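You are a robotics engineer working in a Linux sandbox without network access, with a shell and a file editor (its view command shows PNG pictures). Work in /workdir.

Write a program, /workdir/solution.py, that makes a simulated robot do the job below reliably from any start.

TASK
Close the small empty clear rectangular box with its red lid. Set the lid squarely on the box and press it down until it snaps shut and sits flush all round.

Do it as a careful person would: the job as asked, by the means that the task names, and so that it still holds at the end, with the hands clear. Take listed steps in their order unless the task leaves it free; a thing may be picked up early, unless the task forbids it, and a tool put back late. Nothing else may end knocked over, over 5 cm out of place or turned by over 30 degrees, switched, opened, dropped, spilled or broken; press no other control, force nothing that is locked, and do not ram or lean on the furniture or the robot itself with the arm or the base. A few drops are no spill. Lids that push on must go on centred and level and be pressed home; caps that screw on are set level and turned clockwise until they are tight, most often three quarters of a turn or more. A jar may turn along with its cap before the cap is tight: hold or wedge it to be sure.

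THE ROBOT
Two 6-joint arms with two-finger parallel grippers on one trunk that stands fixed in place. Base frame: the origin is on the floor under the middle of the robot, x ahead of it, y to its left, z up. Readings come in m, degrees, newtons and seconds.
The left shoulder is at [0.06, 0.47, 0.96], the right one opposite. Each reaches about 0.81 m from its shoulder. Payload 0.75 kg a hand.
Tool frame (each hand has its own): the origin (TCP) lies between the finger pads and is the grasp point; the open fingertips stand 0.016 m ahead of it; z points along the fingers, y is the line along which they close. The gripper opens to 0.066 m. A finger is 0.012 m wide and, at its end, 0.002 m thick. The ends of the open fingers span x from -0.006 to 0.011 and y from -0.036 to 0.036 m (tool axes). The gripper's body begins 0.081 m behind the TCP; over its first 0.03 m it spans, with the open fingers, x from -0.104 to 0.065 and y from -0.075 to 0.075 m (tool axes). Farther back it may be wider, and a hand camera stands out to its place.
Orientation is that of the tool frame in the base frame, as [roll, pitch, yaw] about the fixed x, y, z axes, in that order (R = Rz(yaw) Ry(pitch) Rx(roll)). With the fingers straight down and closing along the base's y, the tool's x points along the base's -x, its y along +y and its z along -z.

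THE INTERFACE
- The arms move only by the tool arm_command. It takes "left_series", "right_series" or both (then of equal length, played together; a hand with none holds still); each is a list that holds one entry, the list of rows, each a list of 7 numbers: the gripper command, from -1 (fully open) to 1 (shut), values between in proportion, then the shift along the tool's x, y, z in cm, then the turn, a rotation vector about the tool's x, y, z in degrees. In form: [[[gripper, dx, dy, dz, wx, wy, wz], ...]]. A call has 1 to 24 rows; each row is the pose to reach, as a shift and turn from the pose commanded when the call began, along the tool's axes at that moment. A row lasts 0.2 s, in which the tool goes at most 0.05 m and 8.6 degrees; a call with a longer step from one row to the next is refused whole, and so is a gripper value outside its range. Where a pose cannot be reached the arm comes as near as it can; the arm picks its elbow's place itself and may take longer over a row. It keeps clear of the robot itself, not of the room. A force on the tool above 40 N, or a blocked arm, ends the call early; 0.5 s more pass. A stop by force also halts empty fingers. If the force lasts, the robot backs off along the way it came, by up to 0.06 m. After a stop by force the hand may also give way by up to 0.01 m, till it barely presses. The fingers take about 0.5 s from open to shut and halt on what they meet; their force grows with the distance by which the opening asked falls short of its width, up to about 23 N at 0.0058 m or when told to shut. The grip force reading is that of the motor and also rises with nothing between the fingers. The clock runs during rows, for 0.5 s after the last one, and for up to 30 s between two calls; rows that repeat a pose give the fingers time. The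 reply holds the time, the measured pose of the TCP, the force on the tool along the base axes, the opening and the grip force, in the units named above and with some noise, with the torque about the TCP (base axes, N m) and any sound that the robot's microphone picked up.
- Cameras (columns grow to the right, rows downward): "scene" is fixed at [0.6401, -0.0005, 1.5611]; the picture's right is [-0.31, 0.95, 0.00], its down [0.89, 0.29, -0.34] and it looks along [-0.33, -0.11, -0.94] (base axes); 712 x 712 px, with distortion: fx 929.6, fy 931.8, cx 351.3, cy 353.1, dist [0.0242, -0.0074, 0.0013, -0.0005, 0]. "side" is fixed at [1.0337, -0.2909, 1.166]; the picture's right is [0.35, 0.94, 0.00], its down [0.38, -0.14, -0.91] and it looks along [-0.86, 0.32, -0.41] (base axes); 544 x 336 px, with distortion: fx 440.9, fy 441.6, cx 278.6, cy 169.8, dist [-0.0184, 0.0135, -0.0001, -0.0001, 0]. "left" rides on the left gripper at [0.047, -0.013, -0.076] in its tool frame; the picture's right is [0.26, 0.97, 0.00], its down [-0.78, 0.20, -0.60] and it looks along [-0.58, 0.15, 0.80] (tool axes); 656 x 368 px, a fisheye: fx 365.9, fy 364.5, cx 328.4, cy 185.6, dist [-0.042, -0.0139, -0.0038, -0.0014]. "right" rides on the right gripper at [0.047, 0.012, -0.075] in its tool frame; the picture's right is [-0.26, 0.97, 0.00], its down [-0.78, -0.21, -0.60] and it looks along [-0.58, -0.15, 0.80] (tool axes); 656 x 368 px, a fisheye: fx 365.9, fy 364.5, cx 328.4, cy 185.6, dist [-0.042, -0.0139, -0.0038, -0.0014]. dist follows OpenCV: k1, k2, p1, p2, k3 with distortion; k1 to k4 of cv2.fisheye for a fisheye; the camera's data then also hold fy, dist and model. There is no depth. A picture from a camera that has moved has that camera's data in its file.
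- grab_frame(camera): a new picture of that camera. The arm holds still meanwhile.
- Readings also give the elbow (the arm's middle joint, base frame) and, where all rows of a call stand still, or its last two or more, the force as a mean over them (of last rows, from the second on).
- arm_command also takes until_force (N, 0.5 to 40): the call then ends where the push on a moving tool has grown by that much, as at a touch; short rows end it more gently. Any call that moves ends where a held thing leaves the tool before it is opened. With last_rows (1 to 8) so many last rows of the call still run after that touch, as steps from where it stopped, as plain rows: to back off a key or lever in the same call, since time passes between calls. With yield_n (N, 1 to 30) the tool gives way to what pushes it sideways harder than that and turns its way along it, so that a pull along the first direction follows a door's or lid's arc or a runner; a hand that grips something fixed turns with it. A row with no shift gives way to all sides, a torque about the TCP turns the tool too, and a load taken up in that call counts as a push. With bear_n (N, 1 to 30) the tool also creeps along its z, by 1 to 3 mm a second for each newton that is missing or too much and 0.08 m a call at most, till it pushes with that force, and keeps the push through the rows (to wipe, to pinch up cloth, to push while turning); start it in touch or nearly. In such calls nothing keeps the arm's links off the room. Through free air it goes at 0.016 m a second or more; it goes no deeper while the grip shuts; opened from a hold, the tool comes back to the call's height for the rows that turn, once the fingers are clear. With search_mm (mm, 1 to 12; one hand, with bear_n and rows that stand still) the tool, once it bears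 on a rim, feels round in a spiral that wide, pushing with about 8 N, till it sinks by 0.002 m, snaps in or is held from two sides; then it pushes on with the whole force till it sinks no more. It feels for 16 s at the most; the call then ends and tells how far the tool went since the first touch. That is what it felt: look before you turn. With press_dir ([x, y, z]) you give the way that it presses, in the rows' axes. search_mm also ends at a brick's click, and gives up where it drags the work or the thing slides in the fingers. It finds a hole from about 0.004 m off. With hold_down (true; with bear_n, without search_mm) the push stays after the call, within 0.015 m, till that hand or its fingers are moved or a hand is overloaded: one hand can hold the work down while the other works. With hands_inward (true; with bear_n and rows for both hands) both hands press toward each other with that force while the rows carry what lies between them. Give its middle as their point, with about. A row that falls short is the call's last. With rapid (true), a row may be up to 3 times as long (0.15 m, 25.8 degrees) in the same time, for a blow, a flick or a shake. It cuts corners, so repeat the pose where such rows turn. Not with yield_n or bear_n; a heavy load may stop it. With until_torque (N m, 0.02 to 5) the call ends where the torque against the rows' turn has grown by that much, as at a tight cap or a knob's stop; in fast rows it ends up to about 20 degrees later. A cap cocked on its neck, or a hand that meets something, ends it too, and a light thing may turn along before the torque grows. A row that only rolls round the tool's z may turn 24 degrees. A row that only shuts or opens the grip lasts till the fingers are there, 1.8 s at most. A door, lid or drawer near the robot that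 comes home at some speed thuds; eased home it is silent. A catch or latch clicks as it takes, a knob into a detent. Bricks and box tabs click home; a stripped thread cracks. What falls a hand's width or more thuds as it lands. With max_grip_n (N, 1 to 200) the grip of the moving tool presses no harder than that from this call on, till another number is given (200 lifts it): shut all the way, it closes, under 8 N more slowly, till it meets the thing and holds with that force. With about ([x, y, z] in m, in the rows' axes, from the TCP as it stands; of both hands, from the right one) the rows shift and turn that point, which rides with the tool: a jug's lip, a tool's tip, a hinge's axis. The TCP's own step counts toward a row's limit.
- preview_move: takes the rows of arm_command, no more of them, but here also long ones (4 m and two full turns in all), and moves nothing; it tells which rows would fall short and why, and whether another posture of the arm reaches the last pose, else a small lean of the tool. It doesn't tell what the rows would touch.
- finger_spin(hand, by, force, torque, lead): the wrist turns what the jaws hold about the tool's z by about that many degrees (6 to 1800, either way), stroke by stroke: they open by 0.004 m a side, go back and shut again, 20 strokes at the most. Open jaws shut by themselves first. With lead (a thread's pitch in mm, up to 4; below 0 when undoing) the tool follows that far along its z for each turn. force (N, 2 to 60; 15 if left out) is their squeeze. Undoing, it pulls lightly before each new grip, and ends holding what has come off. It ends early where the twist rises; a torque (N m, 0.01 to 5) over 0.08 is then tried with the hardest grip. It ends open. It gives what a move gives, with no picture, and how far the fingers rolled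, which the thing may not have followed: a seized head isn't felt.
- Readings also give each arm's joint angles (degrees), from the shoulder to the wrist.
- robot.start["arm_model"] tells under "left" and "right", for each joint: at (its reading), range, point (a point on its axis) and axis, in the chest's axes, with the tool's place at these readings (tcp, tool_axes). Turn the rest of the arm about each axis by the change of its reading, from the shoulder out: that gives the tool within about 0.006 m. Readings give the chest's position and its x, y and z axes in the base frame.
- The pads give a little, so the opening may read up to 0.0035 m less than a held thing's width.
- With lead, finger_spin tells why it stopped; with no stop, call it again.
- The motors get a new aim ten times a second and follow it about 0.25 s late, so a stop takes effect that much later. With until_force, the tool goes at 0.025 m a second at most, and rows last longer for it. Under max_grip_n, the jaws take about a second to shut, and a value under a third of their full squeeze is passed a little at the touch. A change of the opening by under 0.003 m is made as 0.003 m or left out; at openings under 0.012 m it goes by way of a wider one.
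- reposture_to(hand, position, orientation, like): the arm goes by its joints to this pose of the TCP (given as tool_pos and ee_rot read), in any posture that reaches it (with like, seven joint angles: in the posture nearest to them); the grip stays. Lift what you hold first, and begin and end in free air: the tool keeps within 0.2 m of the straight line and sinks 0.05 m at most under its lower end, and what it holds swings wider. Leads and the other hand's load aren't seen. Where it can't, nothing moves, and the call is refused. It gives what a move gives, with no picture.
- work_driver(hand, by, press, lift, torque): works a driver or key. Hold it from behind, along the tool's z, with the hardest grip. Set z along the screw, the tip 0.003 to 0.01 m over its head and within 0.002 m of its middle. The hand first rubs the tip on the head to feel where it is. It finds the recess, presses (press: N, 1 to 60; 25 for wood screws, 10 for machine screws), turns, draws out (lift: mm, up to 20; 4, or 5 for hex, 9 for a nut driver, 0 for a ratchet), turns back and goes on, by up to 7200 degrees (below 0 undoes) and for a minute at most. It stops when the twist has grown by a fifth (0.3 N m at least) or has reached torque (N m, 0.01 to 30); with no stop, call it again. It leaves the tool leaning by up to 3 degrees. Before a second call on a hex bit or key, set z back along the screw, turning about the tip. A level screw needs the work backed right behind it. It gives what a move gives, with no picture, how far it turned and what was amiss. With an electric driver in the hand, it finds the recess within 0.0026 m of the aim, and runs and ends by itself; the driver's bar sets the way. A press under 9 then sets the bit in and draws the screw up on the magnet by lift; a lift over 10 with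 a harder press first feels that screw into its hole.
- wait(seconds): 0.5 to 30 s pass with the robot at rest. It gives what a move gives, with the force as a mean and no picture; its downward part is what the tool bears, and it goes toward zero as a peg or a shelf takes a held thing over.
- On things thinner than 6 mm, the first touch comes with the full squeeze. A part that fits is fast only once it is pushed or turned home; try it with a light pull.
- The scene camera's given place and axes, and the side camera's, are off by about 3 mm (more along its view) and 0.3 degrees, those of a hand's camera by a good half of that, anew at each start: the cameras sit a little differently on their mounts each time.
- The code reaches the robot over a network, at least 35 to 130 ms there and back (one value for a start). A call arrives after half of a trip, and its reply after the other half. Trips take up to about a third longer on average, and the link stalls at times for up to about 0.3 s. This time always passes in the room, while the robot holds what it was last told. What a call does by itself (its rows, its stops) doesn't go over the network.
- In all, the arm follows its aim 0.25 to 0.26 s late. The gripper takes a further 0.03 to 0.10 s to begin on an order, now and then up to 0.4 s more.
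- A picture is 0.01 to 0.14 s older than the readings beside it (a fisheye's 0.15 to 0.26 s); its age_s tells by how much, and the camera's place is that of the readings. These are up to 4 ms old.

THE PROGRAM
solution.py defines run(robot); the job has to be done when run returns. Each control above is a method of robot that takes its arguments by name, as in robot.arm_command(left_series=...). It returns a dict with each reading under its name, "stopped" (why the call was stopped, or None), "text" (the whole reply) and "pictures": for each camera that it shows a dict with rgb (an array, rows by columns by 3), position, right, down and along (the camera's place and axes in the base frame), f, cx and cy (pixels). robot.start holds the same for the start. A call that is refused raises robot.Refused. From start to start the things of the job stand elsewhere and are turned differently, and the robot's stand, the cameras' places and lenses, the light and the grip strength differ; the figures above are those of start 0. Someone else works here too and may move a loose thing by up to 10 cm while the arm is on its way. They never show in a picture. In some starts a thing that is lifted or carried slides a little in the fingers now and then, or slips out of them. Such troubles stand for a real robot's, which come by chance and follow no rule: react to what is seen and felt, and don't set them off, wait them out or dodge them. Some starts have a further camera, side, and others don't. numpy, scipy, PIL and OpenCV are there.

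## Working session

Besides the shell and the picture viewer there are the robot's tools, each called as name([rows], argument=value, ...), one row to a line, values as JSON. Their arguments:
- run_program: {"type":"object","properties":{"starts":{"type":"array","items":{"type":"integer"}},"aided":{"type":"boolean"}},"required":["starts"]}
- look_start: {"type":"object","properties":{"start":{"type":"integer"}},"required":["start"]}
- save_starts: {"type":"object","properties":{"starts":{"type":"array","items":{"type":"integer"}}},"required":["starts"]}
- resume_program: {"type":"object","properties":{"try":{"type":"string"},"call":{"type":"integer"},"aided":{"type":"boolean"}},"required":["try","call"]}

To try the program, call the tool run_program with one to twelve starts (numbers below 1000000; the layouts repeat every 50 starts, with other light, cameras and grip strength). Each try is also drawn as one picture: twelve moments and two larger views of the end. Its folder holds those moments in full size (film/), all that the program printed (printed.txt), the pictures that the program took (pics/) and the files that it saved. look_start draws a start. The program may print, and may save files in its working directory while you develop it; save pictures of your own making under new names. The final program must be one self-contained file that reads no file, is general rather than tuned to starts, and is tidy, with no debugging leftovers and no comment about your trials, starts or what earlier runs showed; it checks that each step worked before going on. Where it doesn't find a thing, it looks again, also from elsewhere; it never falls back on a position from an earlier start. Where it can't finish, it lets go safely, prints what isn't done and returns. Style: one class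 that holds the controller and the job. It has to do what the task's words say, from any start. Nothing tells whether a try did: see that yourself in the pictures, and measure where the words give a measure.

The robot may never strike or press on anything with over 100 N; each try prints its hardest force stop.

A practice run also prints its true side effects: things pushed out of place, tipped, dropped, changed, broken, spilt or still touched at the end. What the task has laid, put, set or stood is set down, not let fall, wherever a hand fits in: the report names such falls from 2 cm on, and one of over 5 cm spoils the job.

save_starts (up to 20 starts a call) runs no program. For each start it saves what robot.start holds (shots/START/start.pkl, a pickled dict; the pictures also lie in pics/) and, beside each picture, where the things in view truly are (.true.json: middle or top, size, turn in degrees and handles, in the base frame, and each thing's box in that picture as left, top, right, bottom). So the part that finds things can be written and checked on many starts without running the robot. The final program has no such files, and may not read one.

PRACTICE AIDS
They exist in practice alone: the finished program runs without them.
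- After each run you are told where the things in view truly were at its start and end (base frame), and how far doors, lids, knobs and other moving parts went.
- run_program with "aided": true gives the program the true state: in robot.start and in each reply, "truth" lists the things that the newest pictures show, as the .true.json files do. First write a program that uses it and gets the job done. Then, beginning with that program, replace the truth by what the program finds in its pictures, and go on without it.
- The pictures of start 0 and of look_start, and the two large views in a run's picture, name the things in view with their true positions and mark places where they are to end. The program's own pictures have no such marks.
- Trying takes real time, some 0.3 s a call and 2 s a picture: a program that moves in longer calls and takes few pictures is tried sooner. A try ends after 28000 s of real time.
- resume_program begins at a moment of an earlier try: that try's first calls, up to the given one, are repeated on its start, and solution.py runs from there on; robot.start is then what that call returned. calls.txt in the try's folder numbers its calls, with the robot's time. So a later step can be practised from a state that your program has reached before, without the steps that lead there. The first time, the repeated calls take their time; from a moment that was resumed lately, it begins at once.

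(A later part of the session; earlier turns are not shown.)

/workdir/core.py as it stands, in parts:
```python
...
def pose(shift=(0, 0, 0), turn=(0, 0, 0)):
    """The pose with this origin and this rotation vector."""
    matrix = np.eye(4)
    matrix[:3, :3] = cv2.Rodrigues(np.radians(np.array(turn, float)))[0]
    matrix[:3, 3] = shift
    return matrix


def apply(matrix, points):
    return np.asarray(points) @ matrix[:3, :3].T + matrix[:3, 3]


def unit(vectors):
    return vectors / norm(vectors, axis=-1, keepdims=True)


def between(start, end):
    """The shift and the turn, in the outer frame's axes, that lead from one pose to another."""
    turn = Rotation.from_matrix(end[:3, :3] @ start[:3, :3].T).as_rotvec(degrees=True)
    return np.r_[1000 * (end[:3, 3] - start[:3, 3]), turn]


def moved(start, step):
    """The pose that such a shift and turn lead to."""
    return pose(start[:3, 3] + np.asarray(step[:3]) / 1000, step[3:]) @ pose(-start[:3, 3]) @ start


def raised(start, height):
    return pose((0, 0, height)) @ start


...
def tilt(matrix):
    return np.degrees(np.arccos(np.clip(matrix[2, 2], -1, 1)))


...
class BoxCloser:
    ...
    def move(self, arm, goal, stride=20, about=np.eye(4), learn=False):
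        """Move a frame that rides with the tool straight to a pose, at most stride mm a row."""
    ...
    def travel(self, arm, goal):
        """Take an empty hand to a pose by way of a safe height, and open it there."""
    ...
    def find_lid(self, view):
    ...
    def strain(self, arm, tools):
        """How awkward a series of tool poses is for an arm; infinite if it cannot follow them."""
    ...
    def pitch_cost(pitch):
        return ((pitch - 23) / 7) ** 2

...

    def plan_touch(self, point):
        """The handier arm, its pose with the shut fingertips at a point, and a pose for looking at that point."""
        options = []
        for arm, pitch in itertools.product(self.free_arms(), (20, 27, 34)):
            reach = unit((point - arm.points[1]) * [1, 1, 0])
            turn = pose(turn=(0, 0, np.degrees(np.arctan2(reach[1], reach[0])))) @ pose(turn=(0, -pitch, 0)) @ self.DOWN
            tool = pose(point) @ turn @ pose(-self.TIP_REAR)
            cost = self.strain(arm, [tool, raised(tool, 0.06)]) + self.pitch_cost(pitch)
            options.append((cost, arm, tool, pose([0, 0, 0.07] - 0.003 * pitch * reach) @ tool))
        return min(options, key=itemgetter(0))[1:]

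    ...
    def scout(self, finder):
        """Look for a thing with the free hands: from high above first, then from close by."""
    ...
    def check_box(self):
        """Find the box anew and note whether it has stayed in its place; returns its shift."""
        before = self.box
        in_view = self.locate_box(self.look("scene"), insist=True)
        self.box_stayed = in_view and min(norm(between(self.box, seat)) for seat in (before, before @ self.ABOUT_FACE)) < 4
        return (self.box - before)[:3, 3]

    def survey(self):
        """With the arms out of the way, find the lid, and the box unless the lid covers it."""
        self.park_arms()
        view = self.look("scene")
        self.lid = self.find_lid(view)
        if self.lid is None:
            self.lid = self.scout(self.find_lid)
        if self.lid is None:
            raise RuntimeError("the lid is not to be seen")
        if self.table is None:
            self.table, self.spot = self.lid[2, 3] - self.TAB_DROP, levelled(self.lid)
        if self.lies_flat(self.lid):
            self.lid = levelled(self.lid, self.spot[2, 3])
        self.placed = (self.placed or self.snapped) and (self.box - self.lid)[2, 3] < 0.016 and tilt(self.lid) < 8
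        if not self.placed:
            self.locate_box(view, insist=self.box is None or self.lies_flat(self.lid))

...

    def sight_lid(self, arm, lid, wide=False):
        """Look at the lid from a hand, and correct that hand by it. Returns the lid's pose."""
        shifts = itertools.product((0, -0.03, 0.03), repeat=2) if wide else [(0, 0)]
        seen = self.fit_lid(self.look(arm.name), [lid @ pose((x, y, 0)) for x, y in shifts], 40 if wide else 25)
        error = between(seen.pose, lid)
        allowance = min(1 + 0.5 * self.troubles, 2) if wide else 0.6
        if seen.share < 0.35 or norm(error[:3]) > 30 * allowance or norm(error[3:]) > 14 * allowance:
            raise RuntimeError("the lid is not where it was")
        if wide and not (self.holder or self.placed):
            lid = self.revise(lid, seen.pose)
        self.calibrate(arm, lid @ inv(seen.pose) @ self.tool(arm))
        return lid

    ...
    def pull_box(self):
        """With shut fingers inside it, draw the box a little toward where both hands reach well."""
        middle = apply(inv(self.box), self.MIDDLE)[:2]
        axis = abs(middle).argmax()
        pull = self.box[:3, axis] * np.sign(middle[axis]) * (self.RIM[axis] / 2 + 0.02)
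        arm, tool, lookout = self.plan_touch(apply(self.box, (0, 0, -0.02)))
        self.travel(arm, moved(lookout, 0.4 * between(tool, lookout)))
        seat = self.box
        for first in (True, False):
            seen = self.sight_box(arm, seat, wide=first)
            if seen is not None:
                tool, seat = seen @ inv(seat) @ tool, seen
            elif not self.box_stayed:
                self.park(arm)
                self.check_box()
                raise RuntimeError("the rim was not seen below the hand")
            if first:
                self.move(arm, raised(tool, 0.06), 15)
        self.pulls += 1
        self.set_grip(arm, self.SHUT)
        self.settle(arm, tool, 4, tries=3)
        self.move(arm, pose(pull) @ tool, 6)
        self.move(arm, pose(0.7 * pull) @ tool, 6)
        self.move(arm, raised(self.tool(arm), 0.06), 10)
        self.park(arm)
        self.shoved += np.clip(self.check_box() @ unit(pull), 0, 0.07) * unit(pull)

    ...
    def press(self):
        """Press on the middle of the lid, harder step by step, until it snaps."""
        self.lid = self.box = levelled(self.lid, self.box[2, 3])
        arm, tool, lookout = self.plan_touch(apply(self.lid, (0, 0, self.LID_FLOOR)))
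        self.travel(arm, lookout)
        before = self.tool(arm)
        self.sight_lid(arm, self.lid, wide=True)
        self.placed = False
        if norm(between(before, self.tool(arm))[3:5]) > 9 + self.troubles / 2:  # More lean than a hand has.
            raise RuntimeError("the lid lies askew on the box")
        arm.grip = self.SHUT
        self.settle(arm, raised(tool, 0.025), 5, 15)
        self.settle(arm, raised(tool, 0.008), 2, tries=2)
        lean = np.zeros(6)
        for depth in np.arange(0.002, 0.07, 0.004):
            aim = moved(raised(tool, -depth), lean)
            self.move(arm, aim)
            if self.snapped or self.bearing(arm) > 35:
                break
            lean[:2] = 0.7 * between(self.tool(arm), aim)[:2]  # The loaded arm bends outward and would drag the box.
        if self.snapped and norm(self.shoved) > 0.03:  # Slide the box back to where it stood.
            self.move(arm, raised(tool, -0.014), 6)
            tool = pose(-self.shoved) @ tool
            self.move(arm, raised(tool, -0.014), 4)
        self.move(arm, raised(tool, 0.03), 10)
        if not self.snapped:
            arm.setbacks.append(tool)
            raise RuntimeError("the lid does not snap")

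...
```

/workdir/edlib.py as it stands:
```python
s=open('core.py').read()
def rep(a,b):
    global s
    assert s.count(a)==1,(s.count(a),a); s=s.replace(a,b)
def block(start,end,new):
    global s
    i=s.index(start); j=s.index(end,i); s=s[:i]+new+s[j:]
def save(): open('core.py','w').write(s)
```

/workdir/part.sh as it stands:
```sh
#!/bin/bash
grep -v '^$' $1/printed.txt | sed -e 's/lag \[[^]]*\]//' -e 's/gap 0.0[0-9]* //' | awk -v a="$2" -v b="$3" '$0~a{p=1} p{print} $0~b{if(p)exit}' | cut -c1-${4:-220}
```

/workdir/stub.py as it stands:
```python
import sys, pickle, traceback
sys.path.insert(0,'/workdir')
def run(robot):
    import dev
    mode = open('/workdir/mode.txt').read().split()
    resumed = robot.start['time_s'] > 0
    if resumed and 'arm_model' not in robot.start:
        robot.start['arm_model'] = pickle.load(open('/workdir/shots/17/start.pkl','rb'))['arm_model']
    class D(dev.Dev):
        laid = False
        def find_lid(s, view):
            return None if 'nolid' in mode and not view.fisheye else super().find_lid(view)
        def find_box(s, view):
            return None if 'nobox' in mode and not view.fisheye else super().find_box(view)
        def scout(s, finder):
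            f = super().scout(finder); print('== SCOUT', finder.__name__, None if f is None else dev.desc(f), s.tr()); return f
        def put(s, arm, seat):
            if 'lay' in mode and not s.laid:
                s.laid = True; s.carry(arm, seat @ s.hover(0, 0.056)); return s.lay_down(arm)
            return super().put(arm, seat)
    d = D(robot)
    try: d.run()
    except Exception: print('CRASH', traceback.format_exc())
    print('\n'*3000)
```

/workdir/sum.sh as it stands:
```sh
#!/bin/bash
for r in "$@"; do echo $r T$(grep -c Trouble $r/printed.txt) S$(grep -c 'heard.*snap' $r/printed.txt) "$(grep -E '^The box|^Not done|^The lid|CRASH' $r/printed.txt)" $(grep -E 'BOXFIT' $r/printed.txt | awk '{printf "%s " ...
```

```bash
cd /workdir && for s in 41 141 191; do echo "#### $s"; grep -v '^$' runs/065_start$s/printed.txt | sed -e 's/lag \[[^]]*\]//' -e 's/lid \[.*//' | awk '/== pull_box/{n++} n>=2{print} /== take/{if(n>=2)exit}' | cut -c1-200 | grep -v 'lid scene' | head -48; done
```

```text
#### 41
== pull_box call 10 t 20.7
    11 l err [ -0.9   2.  -10.1   1.5   0.6   0.2] q [36. 21. 92. -1. 41.  1.] F [-9.1, 7.6, 0.7] gap 0.0661   box [0.588, 0.098, 0.75] -134.0 t0 
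    12 l err [ -1.    4.9 -10.    1.5   0.3   0.1] q [36. 27. 98. -2. 29.  1.] F [1.2, -2.8, 5.8] gap 0.0661   box [0.588, 0.098, 0.75] -134.0 t0 
     cal left [-0.3  1.2 -1.2  1.9  2.3 -1.2] rest [-5.3  2.1  3.1  0.6  0.8  0.1]
  PULLFIT True True 0.64 [ 9.1 -1.2  8.  -2.1 -4.4  0.1] [-1.1  0.3  0.   0.   0.   0.3]  box [0.588, 0.098, 0.75] -134.0 t0 
    14 l err [ -0.2   5.2 -12.3   1.5   0.5   0. ] q [36. 48. 66. -5. 37.  4.] F [-17.5, 14.1, 1.5] gap 0.0661   box [0.588, 0.098, 0.75] -134.0 t0 
  PULLFIT False False 0.46 [ 6.8  5.9 -2.8  3.6  4.7 -2. ] None  box [0.588, 0.098, 0.75] -134.0 t0 
    17 l err [ 0.2  4.1 -8.6  1.2 -0.2 -0. ] q [36. 54. 66. -6. 30.  5.] F [-5.1, 5.4, 6.4] gap 0.0  
    18 l err [-0.4  4.3 -8.2  1.2  0.2  0. ] q [36. 54. 66. -5. 31.  4.] F [-2.5, 2.2, -4.1] gap 0.0  
    19 l err [-1.1  1.6 -7.2  0.6  0.4 -0.2] q [36. 54. 66. -4. 30.  3.] F [6.3, -4.9, -7.9] gap 0.0  
    20 l err [ 1.7  3.4 -4.5  0.4 -0.1  0.1] q [ 47.  53.  68. -13.  30.  21.] F [-11.4, 16.4, 6.3] gap 0.0   box [0.532, 0.074, 0.758] -124.0 t7 
    21 l err [ 0.5  1.8 -1.5  0.5 -0.1 -0.1] q [ 44.  53.  68. -11.  30.  16.] F [0.2, -0.5, -6.9] gap 0.0   box [0.534, 0.07, 0.75] -129.0 t0 
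    22 l err [ 1.   2.2 -3.   0.3  0.1 -0.1] q [44. 46. 68. -9. 36. 14.] F [0.1, -0.4, -9.0] gap 0.0   box [0.534, 0.07, 0.75] -129.0 t0 
    23 l err [ 1.4  0.6 -3.9  0.4  0.2  0.2] q [43. 40. 60. -7. 51. 11.] F [0.9, -1.1, -9.1] gap 0.0   box [0.534, 0.07, 0.75] -129.0 t0 
    24 l err [-3.  -3.   6.3 -0.6 -2.1 -0.4] q [  4. -18. 115.   0.  81.   4.] F [12.9, -3.3, 2.8] gap 0.0661   box [0.534, 0.07, 0.75] -129.0 t0 
  box [0.5256 0.0693 0.7698] rpy [ 0.  -0.  50.7]
  CHECK [-53.9 -28.5   0. ] False  box [0.534, 0.07, 0.75] -129.0 t0 
== survey call 25 t 53.7
  box [0.5253 0.0692 0.769 ] rpy [ 0.  -0.  50.7]
== pick call 26 t 53.7
  plan 2.4 right [ 0.5187 -0.1804  0.7198] rpy [ 0.   0.  45.4] 18 0.4 s
== take call 26 t 53.7 right [ 0.5187 -0.1804  0.7198] rpy [ 0.   0.  45.4] 18 0.0 0.003
#### 141
== pull_box call 10 t 20.4
    11 l err [ 0.4  1.4 -3.9 -0.2  0.4  0.1] q [35. 20. 92.  1. 41. -1.] F [-11.5, 8.4, 0.8] gap 0.066   box [0.588, 0.098, 0.75] -134.0 t0 
    12 l err [-1.3 -0.6  0.4  0.   0.2 -0.1] q [35. 26. 97.  0. 30. -0.] F [1.9, -0.9, 6.4] gap 0.066   box [0.588, 0.098, 0.75] -134.0 t0 
     cal left [-0.4  1.   1.3  2.1 -2.8 -1.3] rest [ 2.   2.   2.7  0.8 -0.4  0.1]
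  PULLFIT True True 0.67 [ 5.  13.4 14.5  2.  -0.3  0. ] [ 5.  13.4  0.   0.   0.  -0. ]  box [0.588, 0.098, 0.75] -134.0 t0 
    14 l err [-1.5 -0.2 -3.5 -0.2  0.3  0.1] q [35. 48. 60. -2. 46.  1.] F [-20.4, 12.4, 2.0] gap 0.066   box [0.588, 0.098, 0.75] -134.0 t0 
  PULLFIT False False 0.36 [-10.9   2.   -0.    0.2  -0.   -0.4] None  box [0.588, 0.098, 0.75] -134.0 t0 
    17 l err [-0.5 -1.5 -3.4 -0.1  0.4 -0. ] q [35. 55. 60. -2. 40.  1.] F [-13.1, 8.8, 5.3] gap 0.0  
    18 l err [-0.7  1.6 -6.   0.1  0.1 -0.1] q [ 45.  53.  64. -11.  38.  17.] F [17.6, -16.2, -7.4] gap 0.0   box [0.561, 0.082, 0.75] -129.0 t0 
    19 l err [-3.   2.7 -6.5  0.3  0.7 -0.1] q [42. 53. 64. -8. 38. 12.] F [0.8, -1.6, -8.3] gap 0.0   box [0.561, 0.081, 0.75] -130.0 t0 
    20 l err [-0.8  3.9 -8.4  0.6  0.4  0. ] q [42. 47. 65. -7. 44. 11.] F [7.3, -7.1, -7.6] gap 0.0   box [0.561, 0.081, 0.75] -130.0 t0 
    21 l err [-1.6  3.4 -8.   0.5  0.7  0.5] q [41. 41. 57. -6. 58.  9.] F [2.1, -1.2, -7.3] gap 0.0   box [0.561, 0.081, 0.75] -130.0 t0 
    22 l err [ 2.1 -0.6  1.2 -0.7 -1.1  0.3] q [  4. -16. 115.   1.  81.   4.] F [12.4, -1.9, 2.4] gap 0.0655   box [0.561, 0.081, 0.75] -130.0 t0 
  box [0.5567 0.085  0.7715] rpy [ 0.   0.  50.3]
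  CHECK [-26.4 -17.3   0. ] False  box [0.561, 0.081, 0.75] -130.0 t0 
== survey call 23 t 51.1
  box [0.5566 0.085  0.7711] rpy [ 0.   0.  50.3]
== pick call 24 t 51.1
  plan 5.8 right [ 0.5243 -0.1741  0.7245] rpy [ 0.   0.  45.1] 26 0.9 s
== take call 24 t 51.1 right [ 0.5243 -0.1741  0.7245] rpy [ 0.   0.  45.1] 26 0.0 0.003
#### 191
== pull_box call 10 t 22.2
    11 l err [ -0.5   3.3 -11.1   1.6   0.3  -0. ] q [36. 22. 89. -2. 44.  1.] F [-10.9, 9.3, 0.2] gap 0.066   box [0.588, 0.098, 0.75] -134.0 t0 
    12 l err [-0.1  4.7 -9.3  1.6  0.3 -0.1] q [35. 27. 94. -2. 33.  1.] F [1.6, -1.7, 5.5] gap 0.066   box [0.588, 0.098, 0.75] -134.0 t0 
     cal left [ 0.1  0.1 -3.1 -0.3  6.1  0.1] rest [-9.2 -0.4  0.8 -0.1  1.4  0. ]
  PULLFIT True True 0.79 [-1.8  3.7 -3.1 -2.9 -3.5 -1.2] [-1.8  3.7  0.   0.   0.  -1.2]  box [0.588, 0.098, 0.75] -134.0 t0 
    14 l err [ -0.9   6.1 -13.5   1.6   0.5   0.4] q [35. 49. 67. -0. 34. -1.] F [-18.9, 12.1, 3.5] gap 0.066   box [0.588, 0.098, 0.75] -134.0 t0 
  PULLFIT False False 0.32 [-2.7 -5.7 -6.5  0.6  0.3 -1.1] None  box [0.588, 0.098, 0.75] -134.0 t0 
    17 l err [ 2.3  4.3 -4.1  1.2 -0.6 -0. ] q [35. 55. 67. -0. 27. -2.] F [-7.3, 5.8, 9.8] gap 0.0  
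    18 l err [ 0.4  4.3 -4.5  1.3 -0.3 -0.5] q [35. 54. 67.  0. 27. -3.] F [18.0, -10.7, -2.7] gap 0.0  
    19 l err [-0.5  2.3 -3.   0.7  0.1 -0.4] q [35. 54. 67.  2. 27. -3.] F [10.7, -5.1, -1.7] gap 0.0  
    20 l err [ 3.6  4.1 -1.2  0.4 -0.4 -0. ] q [45. 53. 70. -8. 26. 14.] F [-4.4, 9.1, 10.0] gap 0.0   box [0.512, 0.035, 0.75] -130.0 t0 
    21 l err [-0.6 -0.1 -2.6  0.4  0.1  0.4] q [42. 53. 70. -6. 26. 10.] F [-15.0, 9.9, 8.3] gap 0.0   box [0.512, 0.035, 0.751] -131.0 t0 
    22 l err [ -0.5   4.9 -11.2   0.7   0.6   0.4] q [42. 48. 70. -5. 33. 10.] F [4.0, -3.9, -9.3] gap 0.0   box [0.512, 0.036, 0.75] -131.0 t0 
    23 l err [ -0.4   2.  -12.3   0.7   0.8   0.2] q [42. 39. 61. -4. 51.  8.] F [0.7, -0.5, -8.3] gap 0.0   box [0.512, 0.036, 0.75] -131.0 t0 
    24 l err [-0.2 -4.6  5.5 -0.6 -1.4 -0.3] q [  5. -17. 115.   0.  81.   4.] F [12.1, -2.3, 1.2] gap 0.066   box [0.512, 0.036, 0.75] -131.0 t0 
  box [0.5124 0.0324 0.7734] rpy [ 0.   0.  48.9]
  CHECK [-76.3 -62.1   0. ] False  box [0.512, 0.036, 0.75] -131.0 t0 
== survey call 25 t 56.3
  box [0.5124 0.0324 0.7734] rpy [ 0.   0.  48.9]
== pick call 26 t 56.3
  plan 0.6 right [ 0.5287 -0.1824  0.7318] rpy [ 0.   0.  44.4] 18 0.1 s
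== take call 26 t 56.3 right [ 0.5287 -0.1824  0.7318] rpy [ 0.   0.  44.4] 18 0.0 0.003
```

```bash
cd /workdir && cp core.py core_v12.py && cat > e4.py <<'EOF'
from edlib import *
rep('''    def plan_touch(self, point):
        """The handier arm, its pose with the shut fingertips at a point, and a pose for looking at that point."""
''','''    def plan_touch(self, point, slide):
        """The handier arm, its pose with the shut fingertips at a point that they may slide on from, and a lookout."""
''')
rep('''            cost = self.strain(arm, [tool, raised(tool, 0.06)]) + self.pitch_cost(pitch)
            options.append((cost, arm, tool, pose([0, 0, 0.07] - 0.003 * pitch * reach) @ tool))
''','''            strain = max(self.strain(arm, [tool, raised(tool, 0.06)]), min(self.strain(arm, [pose(slide) @ tool]), 30))
            options.append((strain + self.pitch_cost(pitch), arm, tool, pose([0, 0, 0.07] - 0.003 * pitch * reach) @ tool))
''')
rep('''        arm, tool, lookout = self.plan_touch(apply(self.box, (0, 0, -0.02)))
        self.travel(arm, moved(lookout, 0.4 * between(tool, lookout)))
''','''        arm, tool, lookout = self.plan_touch(apply(self.box, (0, 0, -0.015)), pull)
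        self.travel(arm, moved(lookout, 0.4 * between(tool, lookout)))
        tool[:2, 3] += 0.016 * tool[:2, 2]  # Leaning fingers need room behind their tips.
''')
rep("np.clip(self.check_box() @ unit(pull), 0, 0.07)","np.clip(self.check_box() @ unit(pull), 0, norm(pull))")
rep('''        arm, tool, lookout = self.plan_touch(apply(self.lid, (0, 0, self.LID_FLOOR)))
''','''        back = -self.shoved * (norm(self.shoved) > 0.03)
        arm, tool, lookout = self.plan_touch(apply(self.lid, (0, 0, self.LID_FLOOR)), back)
''')
rep('''        if self.snapped and norm(self.shoved) > 0.03:  # Slide the box back to where it stood.
            self.move(arm, raised(tool, -0.014), 6)
            tool = pose(-self.shoved) @ tool
''','''        if self.snapped and back.any():  # Slide the box back to where it stood.
            self.move(arm, raised(tool, -0.014), 6)
            tool = pose(back) @ tool
''')
rep('''        self.lid = self.find_lid(view)
        if self.lid is None:
            self.lid = self.scout(self.find_lid)
        if self.lid is None:
''','''        self.lid, self.placed = self.find_lid(view), self.placed or self.snapped
        if self.lid is None or tilt(self.lid) > 7 or (self.placed and not self.covers(self.lid)):
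            close = self.scout(self.find_lid)  # From afar, a level lid may seem to lean or to lie too low.
            if self.lid is None or (close is not None and tilt(close) < 1):
                self.lid = close
        if self.lid is None:
''')
rep('''        self.placed = (self.placed or self.snapped) and (self.box - self.lid)[2, 3] < 0.016 and tilt(self.lid) < 8
''','''        self.placed = self.placed and self.covers(self.lid)
''')
rep('''    def sight_lid(self, arm, lid, wide=False):
''','''    def covers(self, lid):
        return (self.box - lid)[2, 3] < 0.016 and tilt(lid) < 8

    def sight_lid(self, arm, lid, wide=False):
''')
save()
EOF
python3 e4.py && python3 -c "import core" && cp stub.py solution.py && cat mode.txt
```

```text
normal
```

run_program(starts=[91,41,141,191,241,291,14,864], aided=true)

```text
start 91: the program ran to its end; ended at 192 s after 114 calls; force stops 16, the hardest at 44 N; side effects: box was pushed out of place; picture: runs/066_start91/film.png
truly, at the start (base frame, m): sample box middle [0.588, 0.098, 0.75], turned -134.0 degrees; cord lock middle [0.36, 0.75, 0.73], turned -125.0 degrees; plastic dish middle [0.399, 0.724, 0.739], turned -135.0 degrees; cord lock middle [0.383, 0.755, 0.73], turned 15.0 degrees; burred cord lock middle [0.372, 0.673, 0.73], turned -50.0 degrees; cord lock without plunger middle [0.398, 0.741, 0.73], turned -95.0 degrees; cord lock middle [0.397, 0.781, 0.73], turned 65.0 degrees; burred cord lock middle [0.423, 0.72, 0.73], turned -87.0 degrees; cord lock middle [0.422, 0.756, 0.73], turned -165.0 degrees; burred cord lock middle [0.444, 0.76, 0.73], turned -105.0 degrees; cord lock middle [0.449, 0.697, 0.73], turned -53.0 degrees; cord lock middle [0.453,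 0.745, 0.73], turned -145.0 degrees; cord lock middle [0.456, 0.712, 0.73], turned -173.0 degrees; cord lock middle [0.456, 0.728, 0.73], turned 5.0 degrees; lid middle [0.53, -0.177, 0.738], turned -135.0 degrees; table label middle [0.593, 0.852, 0.72], turned -106.0 degrees
truly, at the end (base frame, m): sample box middle [0.589, 0.099, 0.75], turned 165.0 degrees; storage box middle [0.526, 0.359, 0.788], turned -150.0 degrees; burred cord lock middle [0.372, 0.673, 0.73], turned -50.0 degrees; cord lock middle [0.449, 0.697, 0.73], turned -53.0 degrees; plastic dish middle [0.399, 0.724, 0.739], turned -135.0 degrees; burred cord lock middle [0.423, 0.72, 0.73], turned -87.0 degrees; cord lock middle [0.456, 0.712, 0.73], turned -173.0 degrees; cord lock without plunger middle [0.398, 0.741, 0.73], turned -95.0 degrees; cord lock middle [0.36, 0.75, 0.73], turned -125.0 degrees; cord lock middle [0.456, 0.728, 0.73], turned 5.0 degrees; cord lock middle [0.383, 0.755, 0.73], turned 15.0 degrees; cord lock middle [0.453, 0.745, 0.73], turned -145.0 degrees; cord lock middle [0.422, 0.756, 0.73], turned -165.0 degrees; burred cord lock middle [0.444, 0.76, 0.73], turned -105.0 degrees; cord lock middle [0.397, 0.781, 0.73], turned 65.0 degrees
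truly, parts that move: kitchen scale tare button slides from 0 (shut) to 2 (open) mm: -0 at the start, -0 to -0 on the way, -0 at the end

start 41: the program ran to its end; ended at 194 s after 113 calls; force stops 0; side effects: none; picture: runs/066_start41/film.png
truly, at the start (base frame, m): sample box middle [0.588, 0.098, 0.75], turned -134.0 degrees; cord lock middle [0.36, 0.75, 0.73], turned -125.0 degrees; plastic dish middle [0.399, 0.724, 0.739], turned -135.0 degrees; cord lock middle [0.383, 0.755, 0.73], turned 15.0 degrees; burred cord lock middle [0.373, 0.673, 0.73], turned -50.0 degrees; cord lock without plunger middle [0.399, 0.741, 0.73], turned -95.0 degrees; cord lock middle [0.397, 0.781, 0.73], turned 65.0 degrees; burred cord lock middle [0.423, 0.72, 0.73], turned -87.0 degrees; cord lock middle [0.422, 0.756, 0.73], turned -165.0 degrees; burred cord lock middle [0.444, 0.76, 0.73], turned -105.0 degrees; cord lock middle [0.45, 0.697, 0.73], turned -53.0 degrees; cord lock middle [0.453, 0.745, 0.73], turned -145.0 degrees; cord lock middle [0.456, 0.712, 0.73], turned -173.0 degrees; cord lock middle [0.456, 0.728, 0.73], turned 5.0 degrees; lid middle [0.53, -0.177, 0.738], turned -135.0 degrees; table label middle [0.594, 0.852, 0.72], turned -106.0 degrees
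truly, at the end (base frame, m): sample box middle [0.577, 0.091, 0.75], turned -124.0 degrees; storage box middle [0.494, 0.416, 0.788], turned -129.0 degrees; burred cord lock middle [0.373, 0.673, 0.73], turned -50.0 degrees; cord lock middle [0.45, 0.697, 0.73], turned -53.0 degrees; plastic dish middle [0.399, 0.724, 0.739], turned -135.0 degrees; burred cord lock middle [0.423, 0.72, 0.73], turned -87.0 degrees; cord lock middle [0.456, 0.712, 0.73], turned -173.0 degrees; cord lock without plunger middle [0.399, 0.741, 0.73], turned -95.0 degrees; cord lock middle [0.36, 0.75, 0.73], turned -125.0 degrees; cord lock middle [0.456, 0.728, 0.73], turned 5.0 degrees; cord lock middle [0.383, 0.755, 0.73], turned 15.0 degrees; cord lock middle [0.453, 0.745, 0.73], turned -145.0 degrees; cord lock middle [0.422, 0.756, 0.73], turned -165.0 degrees; burred cord lock middle [0.444, 0.76, 0.73], turned -105.0 degrees
truly, parts that move: kitchen scale tare button slides from 0 (shut) to 2 (open) mm: -0 at the start, -0 to -0 on the way, -0 at the end

start 141: the program ran to its end; ended at 204 s after 118 calls; force stops 0; side effects: none; picture: runs/066_start141/film.png
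truly, at the start (base frame, m): sample box middle [0.588, 0.098, 0.75], turned -134.0 degrees; lid middle [0.53, -0.177, 0.738], turned -135.0 degrees; storage box middle [0.493, 0.416, 0.788], turned -129.0 degrees
truly, at the end (base frame, m): sample box middle [0.576, 0.098, 0.75], turned -125.0 degrees; storage box middle [0.493, 0.416, 0.788], turned -129.0 degrees
truly, parts that move: kitchen scale tare button slides from 0 (shut) to 2 (open) mm: -0 at the start, -0 to -0 on the way, -0 at the end

start 191: the program ran to its end; ended at 153 s after 82 calls; force stops 0; side effects: none; picture: runs/066_start191/film.png
truly, at the start (base frame, m): sample box middle [0.588, 0.098, 0.75], turned -134.0 degrees; black cord lock plunger middle [0.356, 0.744, 0.73], slid to -0.0 (shut 0.0, open 0.003); cord lock middle [0.36, 0.75, 0.73], turned -125.0 degrees; plastic dish middle [0.399, 0.724, 0.739], turned -135.0 degrees; cord lock middle [0.383, 0.755, 0.73], turned 15.0 degrees; burred cord lock middle [0.373, 0.673, 0.73], turned -50.0 degrees; cord lock without plunger middle [0.399, 0.741, 0.73], turned -95.0 degrees; cord lock middle [0.397, 0.781, 0.73], turned 65.0 degrees; burred cord lock middle [0.423, 0.72, 0.73], turned -87.0 degrees; cord lock middle [0.422, 0.756, 0.73], turned -165.0 degrees; burred cord lock middle [0.444, 0.76, 0.73], turned -105.0 degrees; cord lock middle [0.45, 0.697, 0.73], turned -53.0 degrees; cord lock middle [0.453, 0.745, 0.73], turned -145.0 degrees; cord lock middle [0.456, 0.712, 0.73], turned -173.0 degrees; cord lock middle [0.456, 0.728, 0.73], turned 5.0 degrees; table label middle [0.594, 0.852, 0.72], turned -106.0 degrees
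truly, at the end (base frame, m): sample box middle [0.569, 0.096, 0.75], turned -119.0 degrees; storage box middle [0.494, 0.416, 0.788], turned -129.0 degrees; plastic dish middle [0.399, 0.724, 0.739], turned -135.0 degrees; cord lock without plunger middle [0.399, 0.741, 0.73], turned -95.0 degrees; cord lock middle [0.36, 0.75, 0.73], turned -125.0 degrees
truly, parts that move: black cord lock plunger slides from 0 (shut) to 3 (open) mm: -0 at the start, -0 to -0 on the way, -0 at the end; kitchen scale tare button slides from 0 (shut) to 2 (open) mm: -0 at the start, -0 to -0 on the way, -0 at the end

start 241: the program ran to its end; ended at 144 s after 81 calls; force stops 0; side effects: none; picture: runs/066_start241/film.png
truly, at the start (base frame, m): sample box middle [0.588, 0.098, 0.75], turned -134.0 degrees; lid middle [0.53, -0.177, 0.738], turned -135.0 degrees; storage box middle [0.494, 0.416, 0.788], turned -129.0 degrees; kitchen scale tare button middle [0.728, -0.078, 0.739], slid to -0.0 (shut 0.0, open 0.002); kitchen scale middle [0.75, 0.021, 0.729], turned -45.0 degrees
truly, at the end (base frame, m): sample box middle [0.562, 0.081, 0.75], turned -128.0 degrees; storage box middle [0.494, 0.416, 0.788], turned -129.0 degrees; plastic dish middle [0.399, 0.724, 0.739], turned -135.0 degrees
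truly, parts that move: kitchen scale tare button slides from 0 (shut) to 2 (open) mm: -0 at the start, -0 to -0 on the way, -0 at the end; burred cord lock plunger slides from 0 (shut) to 3 (open) mm: -0 at the start, -0 to -0 on the way, -0 at the end; black cord lock plunger slides from 0 (shut) to 3 (open) mm: -0 at the start, -0 to -0 on the way, -0 at the end

start 291: the program ran to its end; ended at 145 s after 79 calls; force stops 0; side effects: none; picture: runs/066_start291/film.png
truly, at the start (base frame, m): sample box middle [0.588, 0.098, 0.75], turned -134.0 degrees; storage box middle [0.493, 0.416, 0.788], turned -129.0 degrees; lid middle [0.53, -0.177, 0.738], turned -135.0 degrees; kitchen scale middle [0.75, 0.021, 0.729], turned -45.0 degrees
truly, at the end (base frame, m): sample box middle [0.58, 0.092, 0.75], turned -131.0 degrees; storage box middle [0.493, 0.416, 0.788], turned -129.0 degrees
truly, parts that move: black cord lock plunger slides from 0 (shut) to 3 (open) mm: -0 at the start, -0 to -0 on the way, -0 at the end; kitchen scale tare button slides from 0 (shut) to 2 (open) mm: -0 at the start, -0 to -0 on the way, -0 at the end

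start 14: the program ran to its end; ended at 184 s after 100 calls; force stops 0; side effects: none; picture: runs/066_start14/film.png
truly, at the start (base frame, m): sample box middle [0.336, 0.082, 0.75], turned -12.0 degrees; lid middle [0.35, -0.1, 0.738], turned -180.0 degrees; kitchen scale tare button middle [0.559, -0.17, 0.739], slid to -0.0 (shut 0.0, open 0.002)
truly, at the end (base frame, m): sample box middle [0.348, 0.071, 0.75], turned -11.0 degrees; rubber stamp middle [0.575, -0.345, 0.759], turned -180.0 degrees; ink pad middle [0.605, -0.445, 0.728], turned -90.0 degrees; sanding block middle [0.6, -0.265, 0.735], turned -178.0 degrees
truly, parts that move: kitchen scale tare button slides from 0 (shut) to 2 (open) mm: -0 at the start, -0 to -0 on the way, -0 at the end

start 864: the program ran to its end; ended at 196 s after 110 calls; force stops 0; side effects: none; picture: runs/066_start864/film.png
truly, at the start (base frame, m): sample box middle [0.336, 0.082, 0.75], turned -13.0 degrees; lid middle [0.35, -0.1, 0.738], turned 180.0 degrees; kitchen scale tare button middle [0.559, -0.17, 0.739], slid to -0.0 (shut 0.0, open 0.002); sanding block middle [0.6, -0.265, 0.735], turned -178.0 degrees; rubber stamp middle [0.575, -0.345, 0.759], turned 180.0 degrees; kitchen scale middle [0.645, -0.115, 0.729], turned -90.0 degrees; ink pad middle [0.605, -0.445, 0.728], turned -90.0 degrees; marker pen middle [0.73, -0.285, 0.729], turned -100.0 degrees
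truly, at the end (base frame, m): sample box middle [0.352, 0.07, 0.75], turned -11.0 degrees; rubber stamp middle [0.575, -0.345, 0.759], turned 180.0 degrees; ink pad middle [0.605, -0.445, 0.728], turned -90.0 degrees; sanding block middle [0.6, -0.265, 0.735], turned -178.0 degrees
truly, parts that move: kitchen scale tare button slides from 0 (shut) to 2 (open) mm: -0 at the start, -0 to -0 on the way, -0 at the end
```

```bash
cd /workdir && cp final_a.py solution.py && ./sum.sh runs/066_*; grep -v '^$' runs/066_start91/printed.txt | sed -e 's/lag \[[^]]*\]//' -e 's/gap 0.0[0-9]* //' | awk '/== put/{p=1} p{print}' | cut -c1-210 | head -130
```

```text
runs/066_start14 T0 S1 The box is shut. 0.96 0.91 lid [0.348, 0.071, 0.779] 169.0 t0
runs/066_start141 T2 S1 The box is shut. 0.82 0.96 lid [0.576, 0.098, 0.779] -125.0 t0
runs/066_start191 T1 S1 The box is shut. 0.96 0.84 lid [0.569, 0.096, 0.779] -119.0 t0
runs/066_start241 T1 S1 The box is shut. 0.96 0.93 lid [0.562, 0.081, 0.779] -128.0 t0
runs/066_start291 T1 S1 The box is shut. 0.87 0.98 lid [0.58, 0.092, 0.779] -131.0 t0
runs/066_start41 T2 S1 The box is shut. 0.93 0.88 lid [0.577, 0.091, 0.779] -124.0 t0
runs/066_start864 T0 S1 The box is shut. 0.94 0.95 lid [0.352, 0.07, 0.779] 169.0 t0
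runs/066_start91 T11 S0 Not done: the lid has not snapped onto the box. lid [0.54, 0.031, 0.758] -27.0 t40
== put call 95 t 158.2 left [0.5853 0.0936 0.7743] rpy [  0.    0.  -15.9]
== carry call 95 t 158.2 left [0.5742 0.0968 0.8451] rpy [ -0.  -10.  -15.9]
    96 l err [ 1.2 -1.1  2.5  0.2 -0.3  0.2] q [ 37.  32.  96.  49.  35. -84.] F [2.2, -1.6, 5.4]   box [0.589, 0.099, 0.75] 165.0 t0 lid [0.446, -0.002, 0.858] -81.0 t10
  [97] lid left share 0.98 [ 0.4507 -0.0031  0.846 ] rpy [  1.   -9.7 -79.5] d [-0.5 -0.3 -0.7  0.3 -0.5  1. ]  box [0.589, 0.099, 0.75] 165.0 t0 lid [0.446, -0.002, 0.858] -81.0 t10
  held: tip front [-79.9   0.4  -9.9] rot [ -0.6 -26.8  -0.8] gap 0.0487
    98 l err [ 0.9 -1.6  4.9 -0.6 -0.4 -0.2] q [ 39.  27. 105.  33.  14. -42.] F [11.3, -7.3, -1.6]   box [0.589, 0.099, 0.75] 165.0 t0 lid [0.507, 0.047, 0.862] -49.0 t11
  [99] lid left share 1.00 [0.5131 0.0463 0.8511] rpy [ -0.7 -11.  -49.4] d [ 0.5  0.2  0.5 -0.7  0.3 -1.2]  box [0.589, 0.099, 0.75] 165.0 t0 lid [0.507, 0.047, 0.862] -49.0 t11
  held: tip front [-80.2  -1.4  -9.9] rot [  0.5 -26.5   0.1] gap 0.0487
    100 l err [-4.9 -6.9  3.4 -0.6 -0.  -1.2] q [ 46.  32.  96. -42.  27.  61.] F [-10.8, 8.3, 5.3]   box [0.589, 0.099, 0.75] 165.0 t0 lid [0.565, 0.089, 0.854] -16.0 t5
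  [101] lid left share 0.38 [0.5685 0.0883 0.8485] rpy [ -0.7 -10.6 -16.9] d [-0.2  0.  -0.3 -0.3 -0.3  0.1]  box [0.589, 0.099, 0.75] 165.0 t0 lid [0.565, 0.089, 0.854] -16.0 t5
  [101] lid left share 0.97 [0.5681 0.0875 0.8416] rpy [ -0.4  -5.  -16.5] d [-0.6 -0.7 -7.2  1.7  5.   0.5]  box [0.589, 0.099, 0.75] 165.0 t0 lid [0.565, 0.089, 0.854] -16.0 t5
  held: tip front [-78.    0.1 -10. ] rot [  0.1 -31.8  -0.4] gap 0.0487
  [102] lid scene share 0.99 [0.572  0.089  0.8472] rpy [  0.2  -5.3 -16.7] d [ 3.9  1.5  5.6  0.5 -0.5 -0.2]  box [0.589, 0.099, 0.75] 165.0 t0 lid [0.565, 0.089, 0.854] -16.0 t5
     cal left [-0.1  0.2 -0.5  0.6 -1.1  1. ] rest [-0.1 -0.4  1.1  0.  -0.1 -0.1]
    103 l err [-0.1 -9.8  8.7 -0.1 -0.9 -2.3] q [ 47.  32.  99. -62.  23.  80.] F [4.2, -10.5, 9.5]  
    104 l err [-0.8 -9.6  8.9  0.2 -1.3 -2.8] q [ 47.  32.  99. -63.  23.  80.] F [9.9, -14.9, 11.5]  
    105 l err [-1.9 -8.7  8.5  0.4 -1.1 -2.8] q [ 47.  31. 100. -63.  23.  80.] F [6.8, -12.8, 15.2]  
    106 l err [-2.5 -7.9  7.8  0.7 -1.  -2.8] q [ 47.  31. 100. -63.  23.  80.] F [2.7, -9.9, 18.5]  
    107 l err [-3.  -7.1  7.6  1.  -1.  -2.5] q [ 47.  31. 100. -63.  23.  80.] F [-0.4, -6.2, 21.5]  
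Trouble: something holds the left arm back
== recover call 107 t 177.0
== lay_down call 107 t 177.0 left
    108 l err [-0.9 -3.8  7.8  1.  -0.8 -1.8] q [ 47.  31. 100. -62.  22.  77.] F [-11.3, 6.6, 16.9]   box [0.589, 0.099, 0.75] 165.0 t0 lid [0.56, 0.079, 0.861] -21.0 t11
    109 l err [-0.4 -4.4  7.6  0.8 -0.9 -2. ] q [ 47.  32. 100. -62.  22.  77.] F [-6.0, 0.5, 18.1]   box [0.589, 0.099, 0.75] 165.0 t0 lid [0.56, 0.078, 0.861] -21.0 t11
    110 l err [-0.9 -9.5 14.9 -0.5 -1.3 -1.7] q [ 45.  37.  93. -36.  25.  53.] F [-17.8, 9.5, 22.1]   box [0.589, 0.099, 0.75] 165.0 t0 lid [0.562, 0.074, 0.81] -20.0 t2
== let_go call 110 t 182.5 left
    112 l err [-2.3 -0.6 -5.6  0.5  0.7 -0.6] q [ 47.  34.  97. -35.  25.  53.] F [11.8, -12.1, -7.1]   box [0.589, 0.099, 0.75] 165.0 t0 lid [0.54, 0.031, 0.758] -27.0 t40
    113 l err [-2.3 -2.5 -6.3  0.3  0.5 -0.3] q [ 47.  22.  90. -21.  42.  36.] F [1.5, -0.4, -8.8]   box [0.589, 0.099, 0.75] 165.0 t0 lid [0.54, 0.031, 0.758] -27.0 t40
    114 l err [ 3.  -2.2 -0.2 -0.3 -0.6 -0.4] q [  4. -16. 115.   0.  81.   4.] F [13.2, -1.4, 1.6]   box [0.589, 0.099, 0.75] 165.0 t0
Not done: the lid has not snapped onto the box.
```

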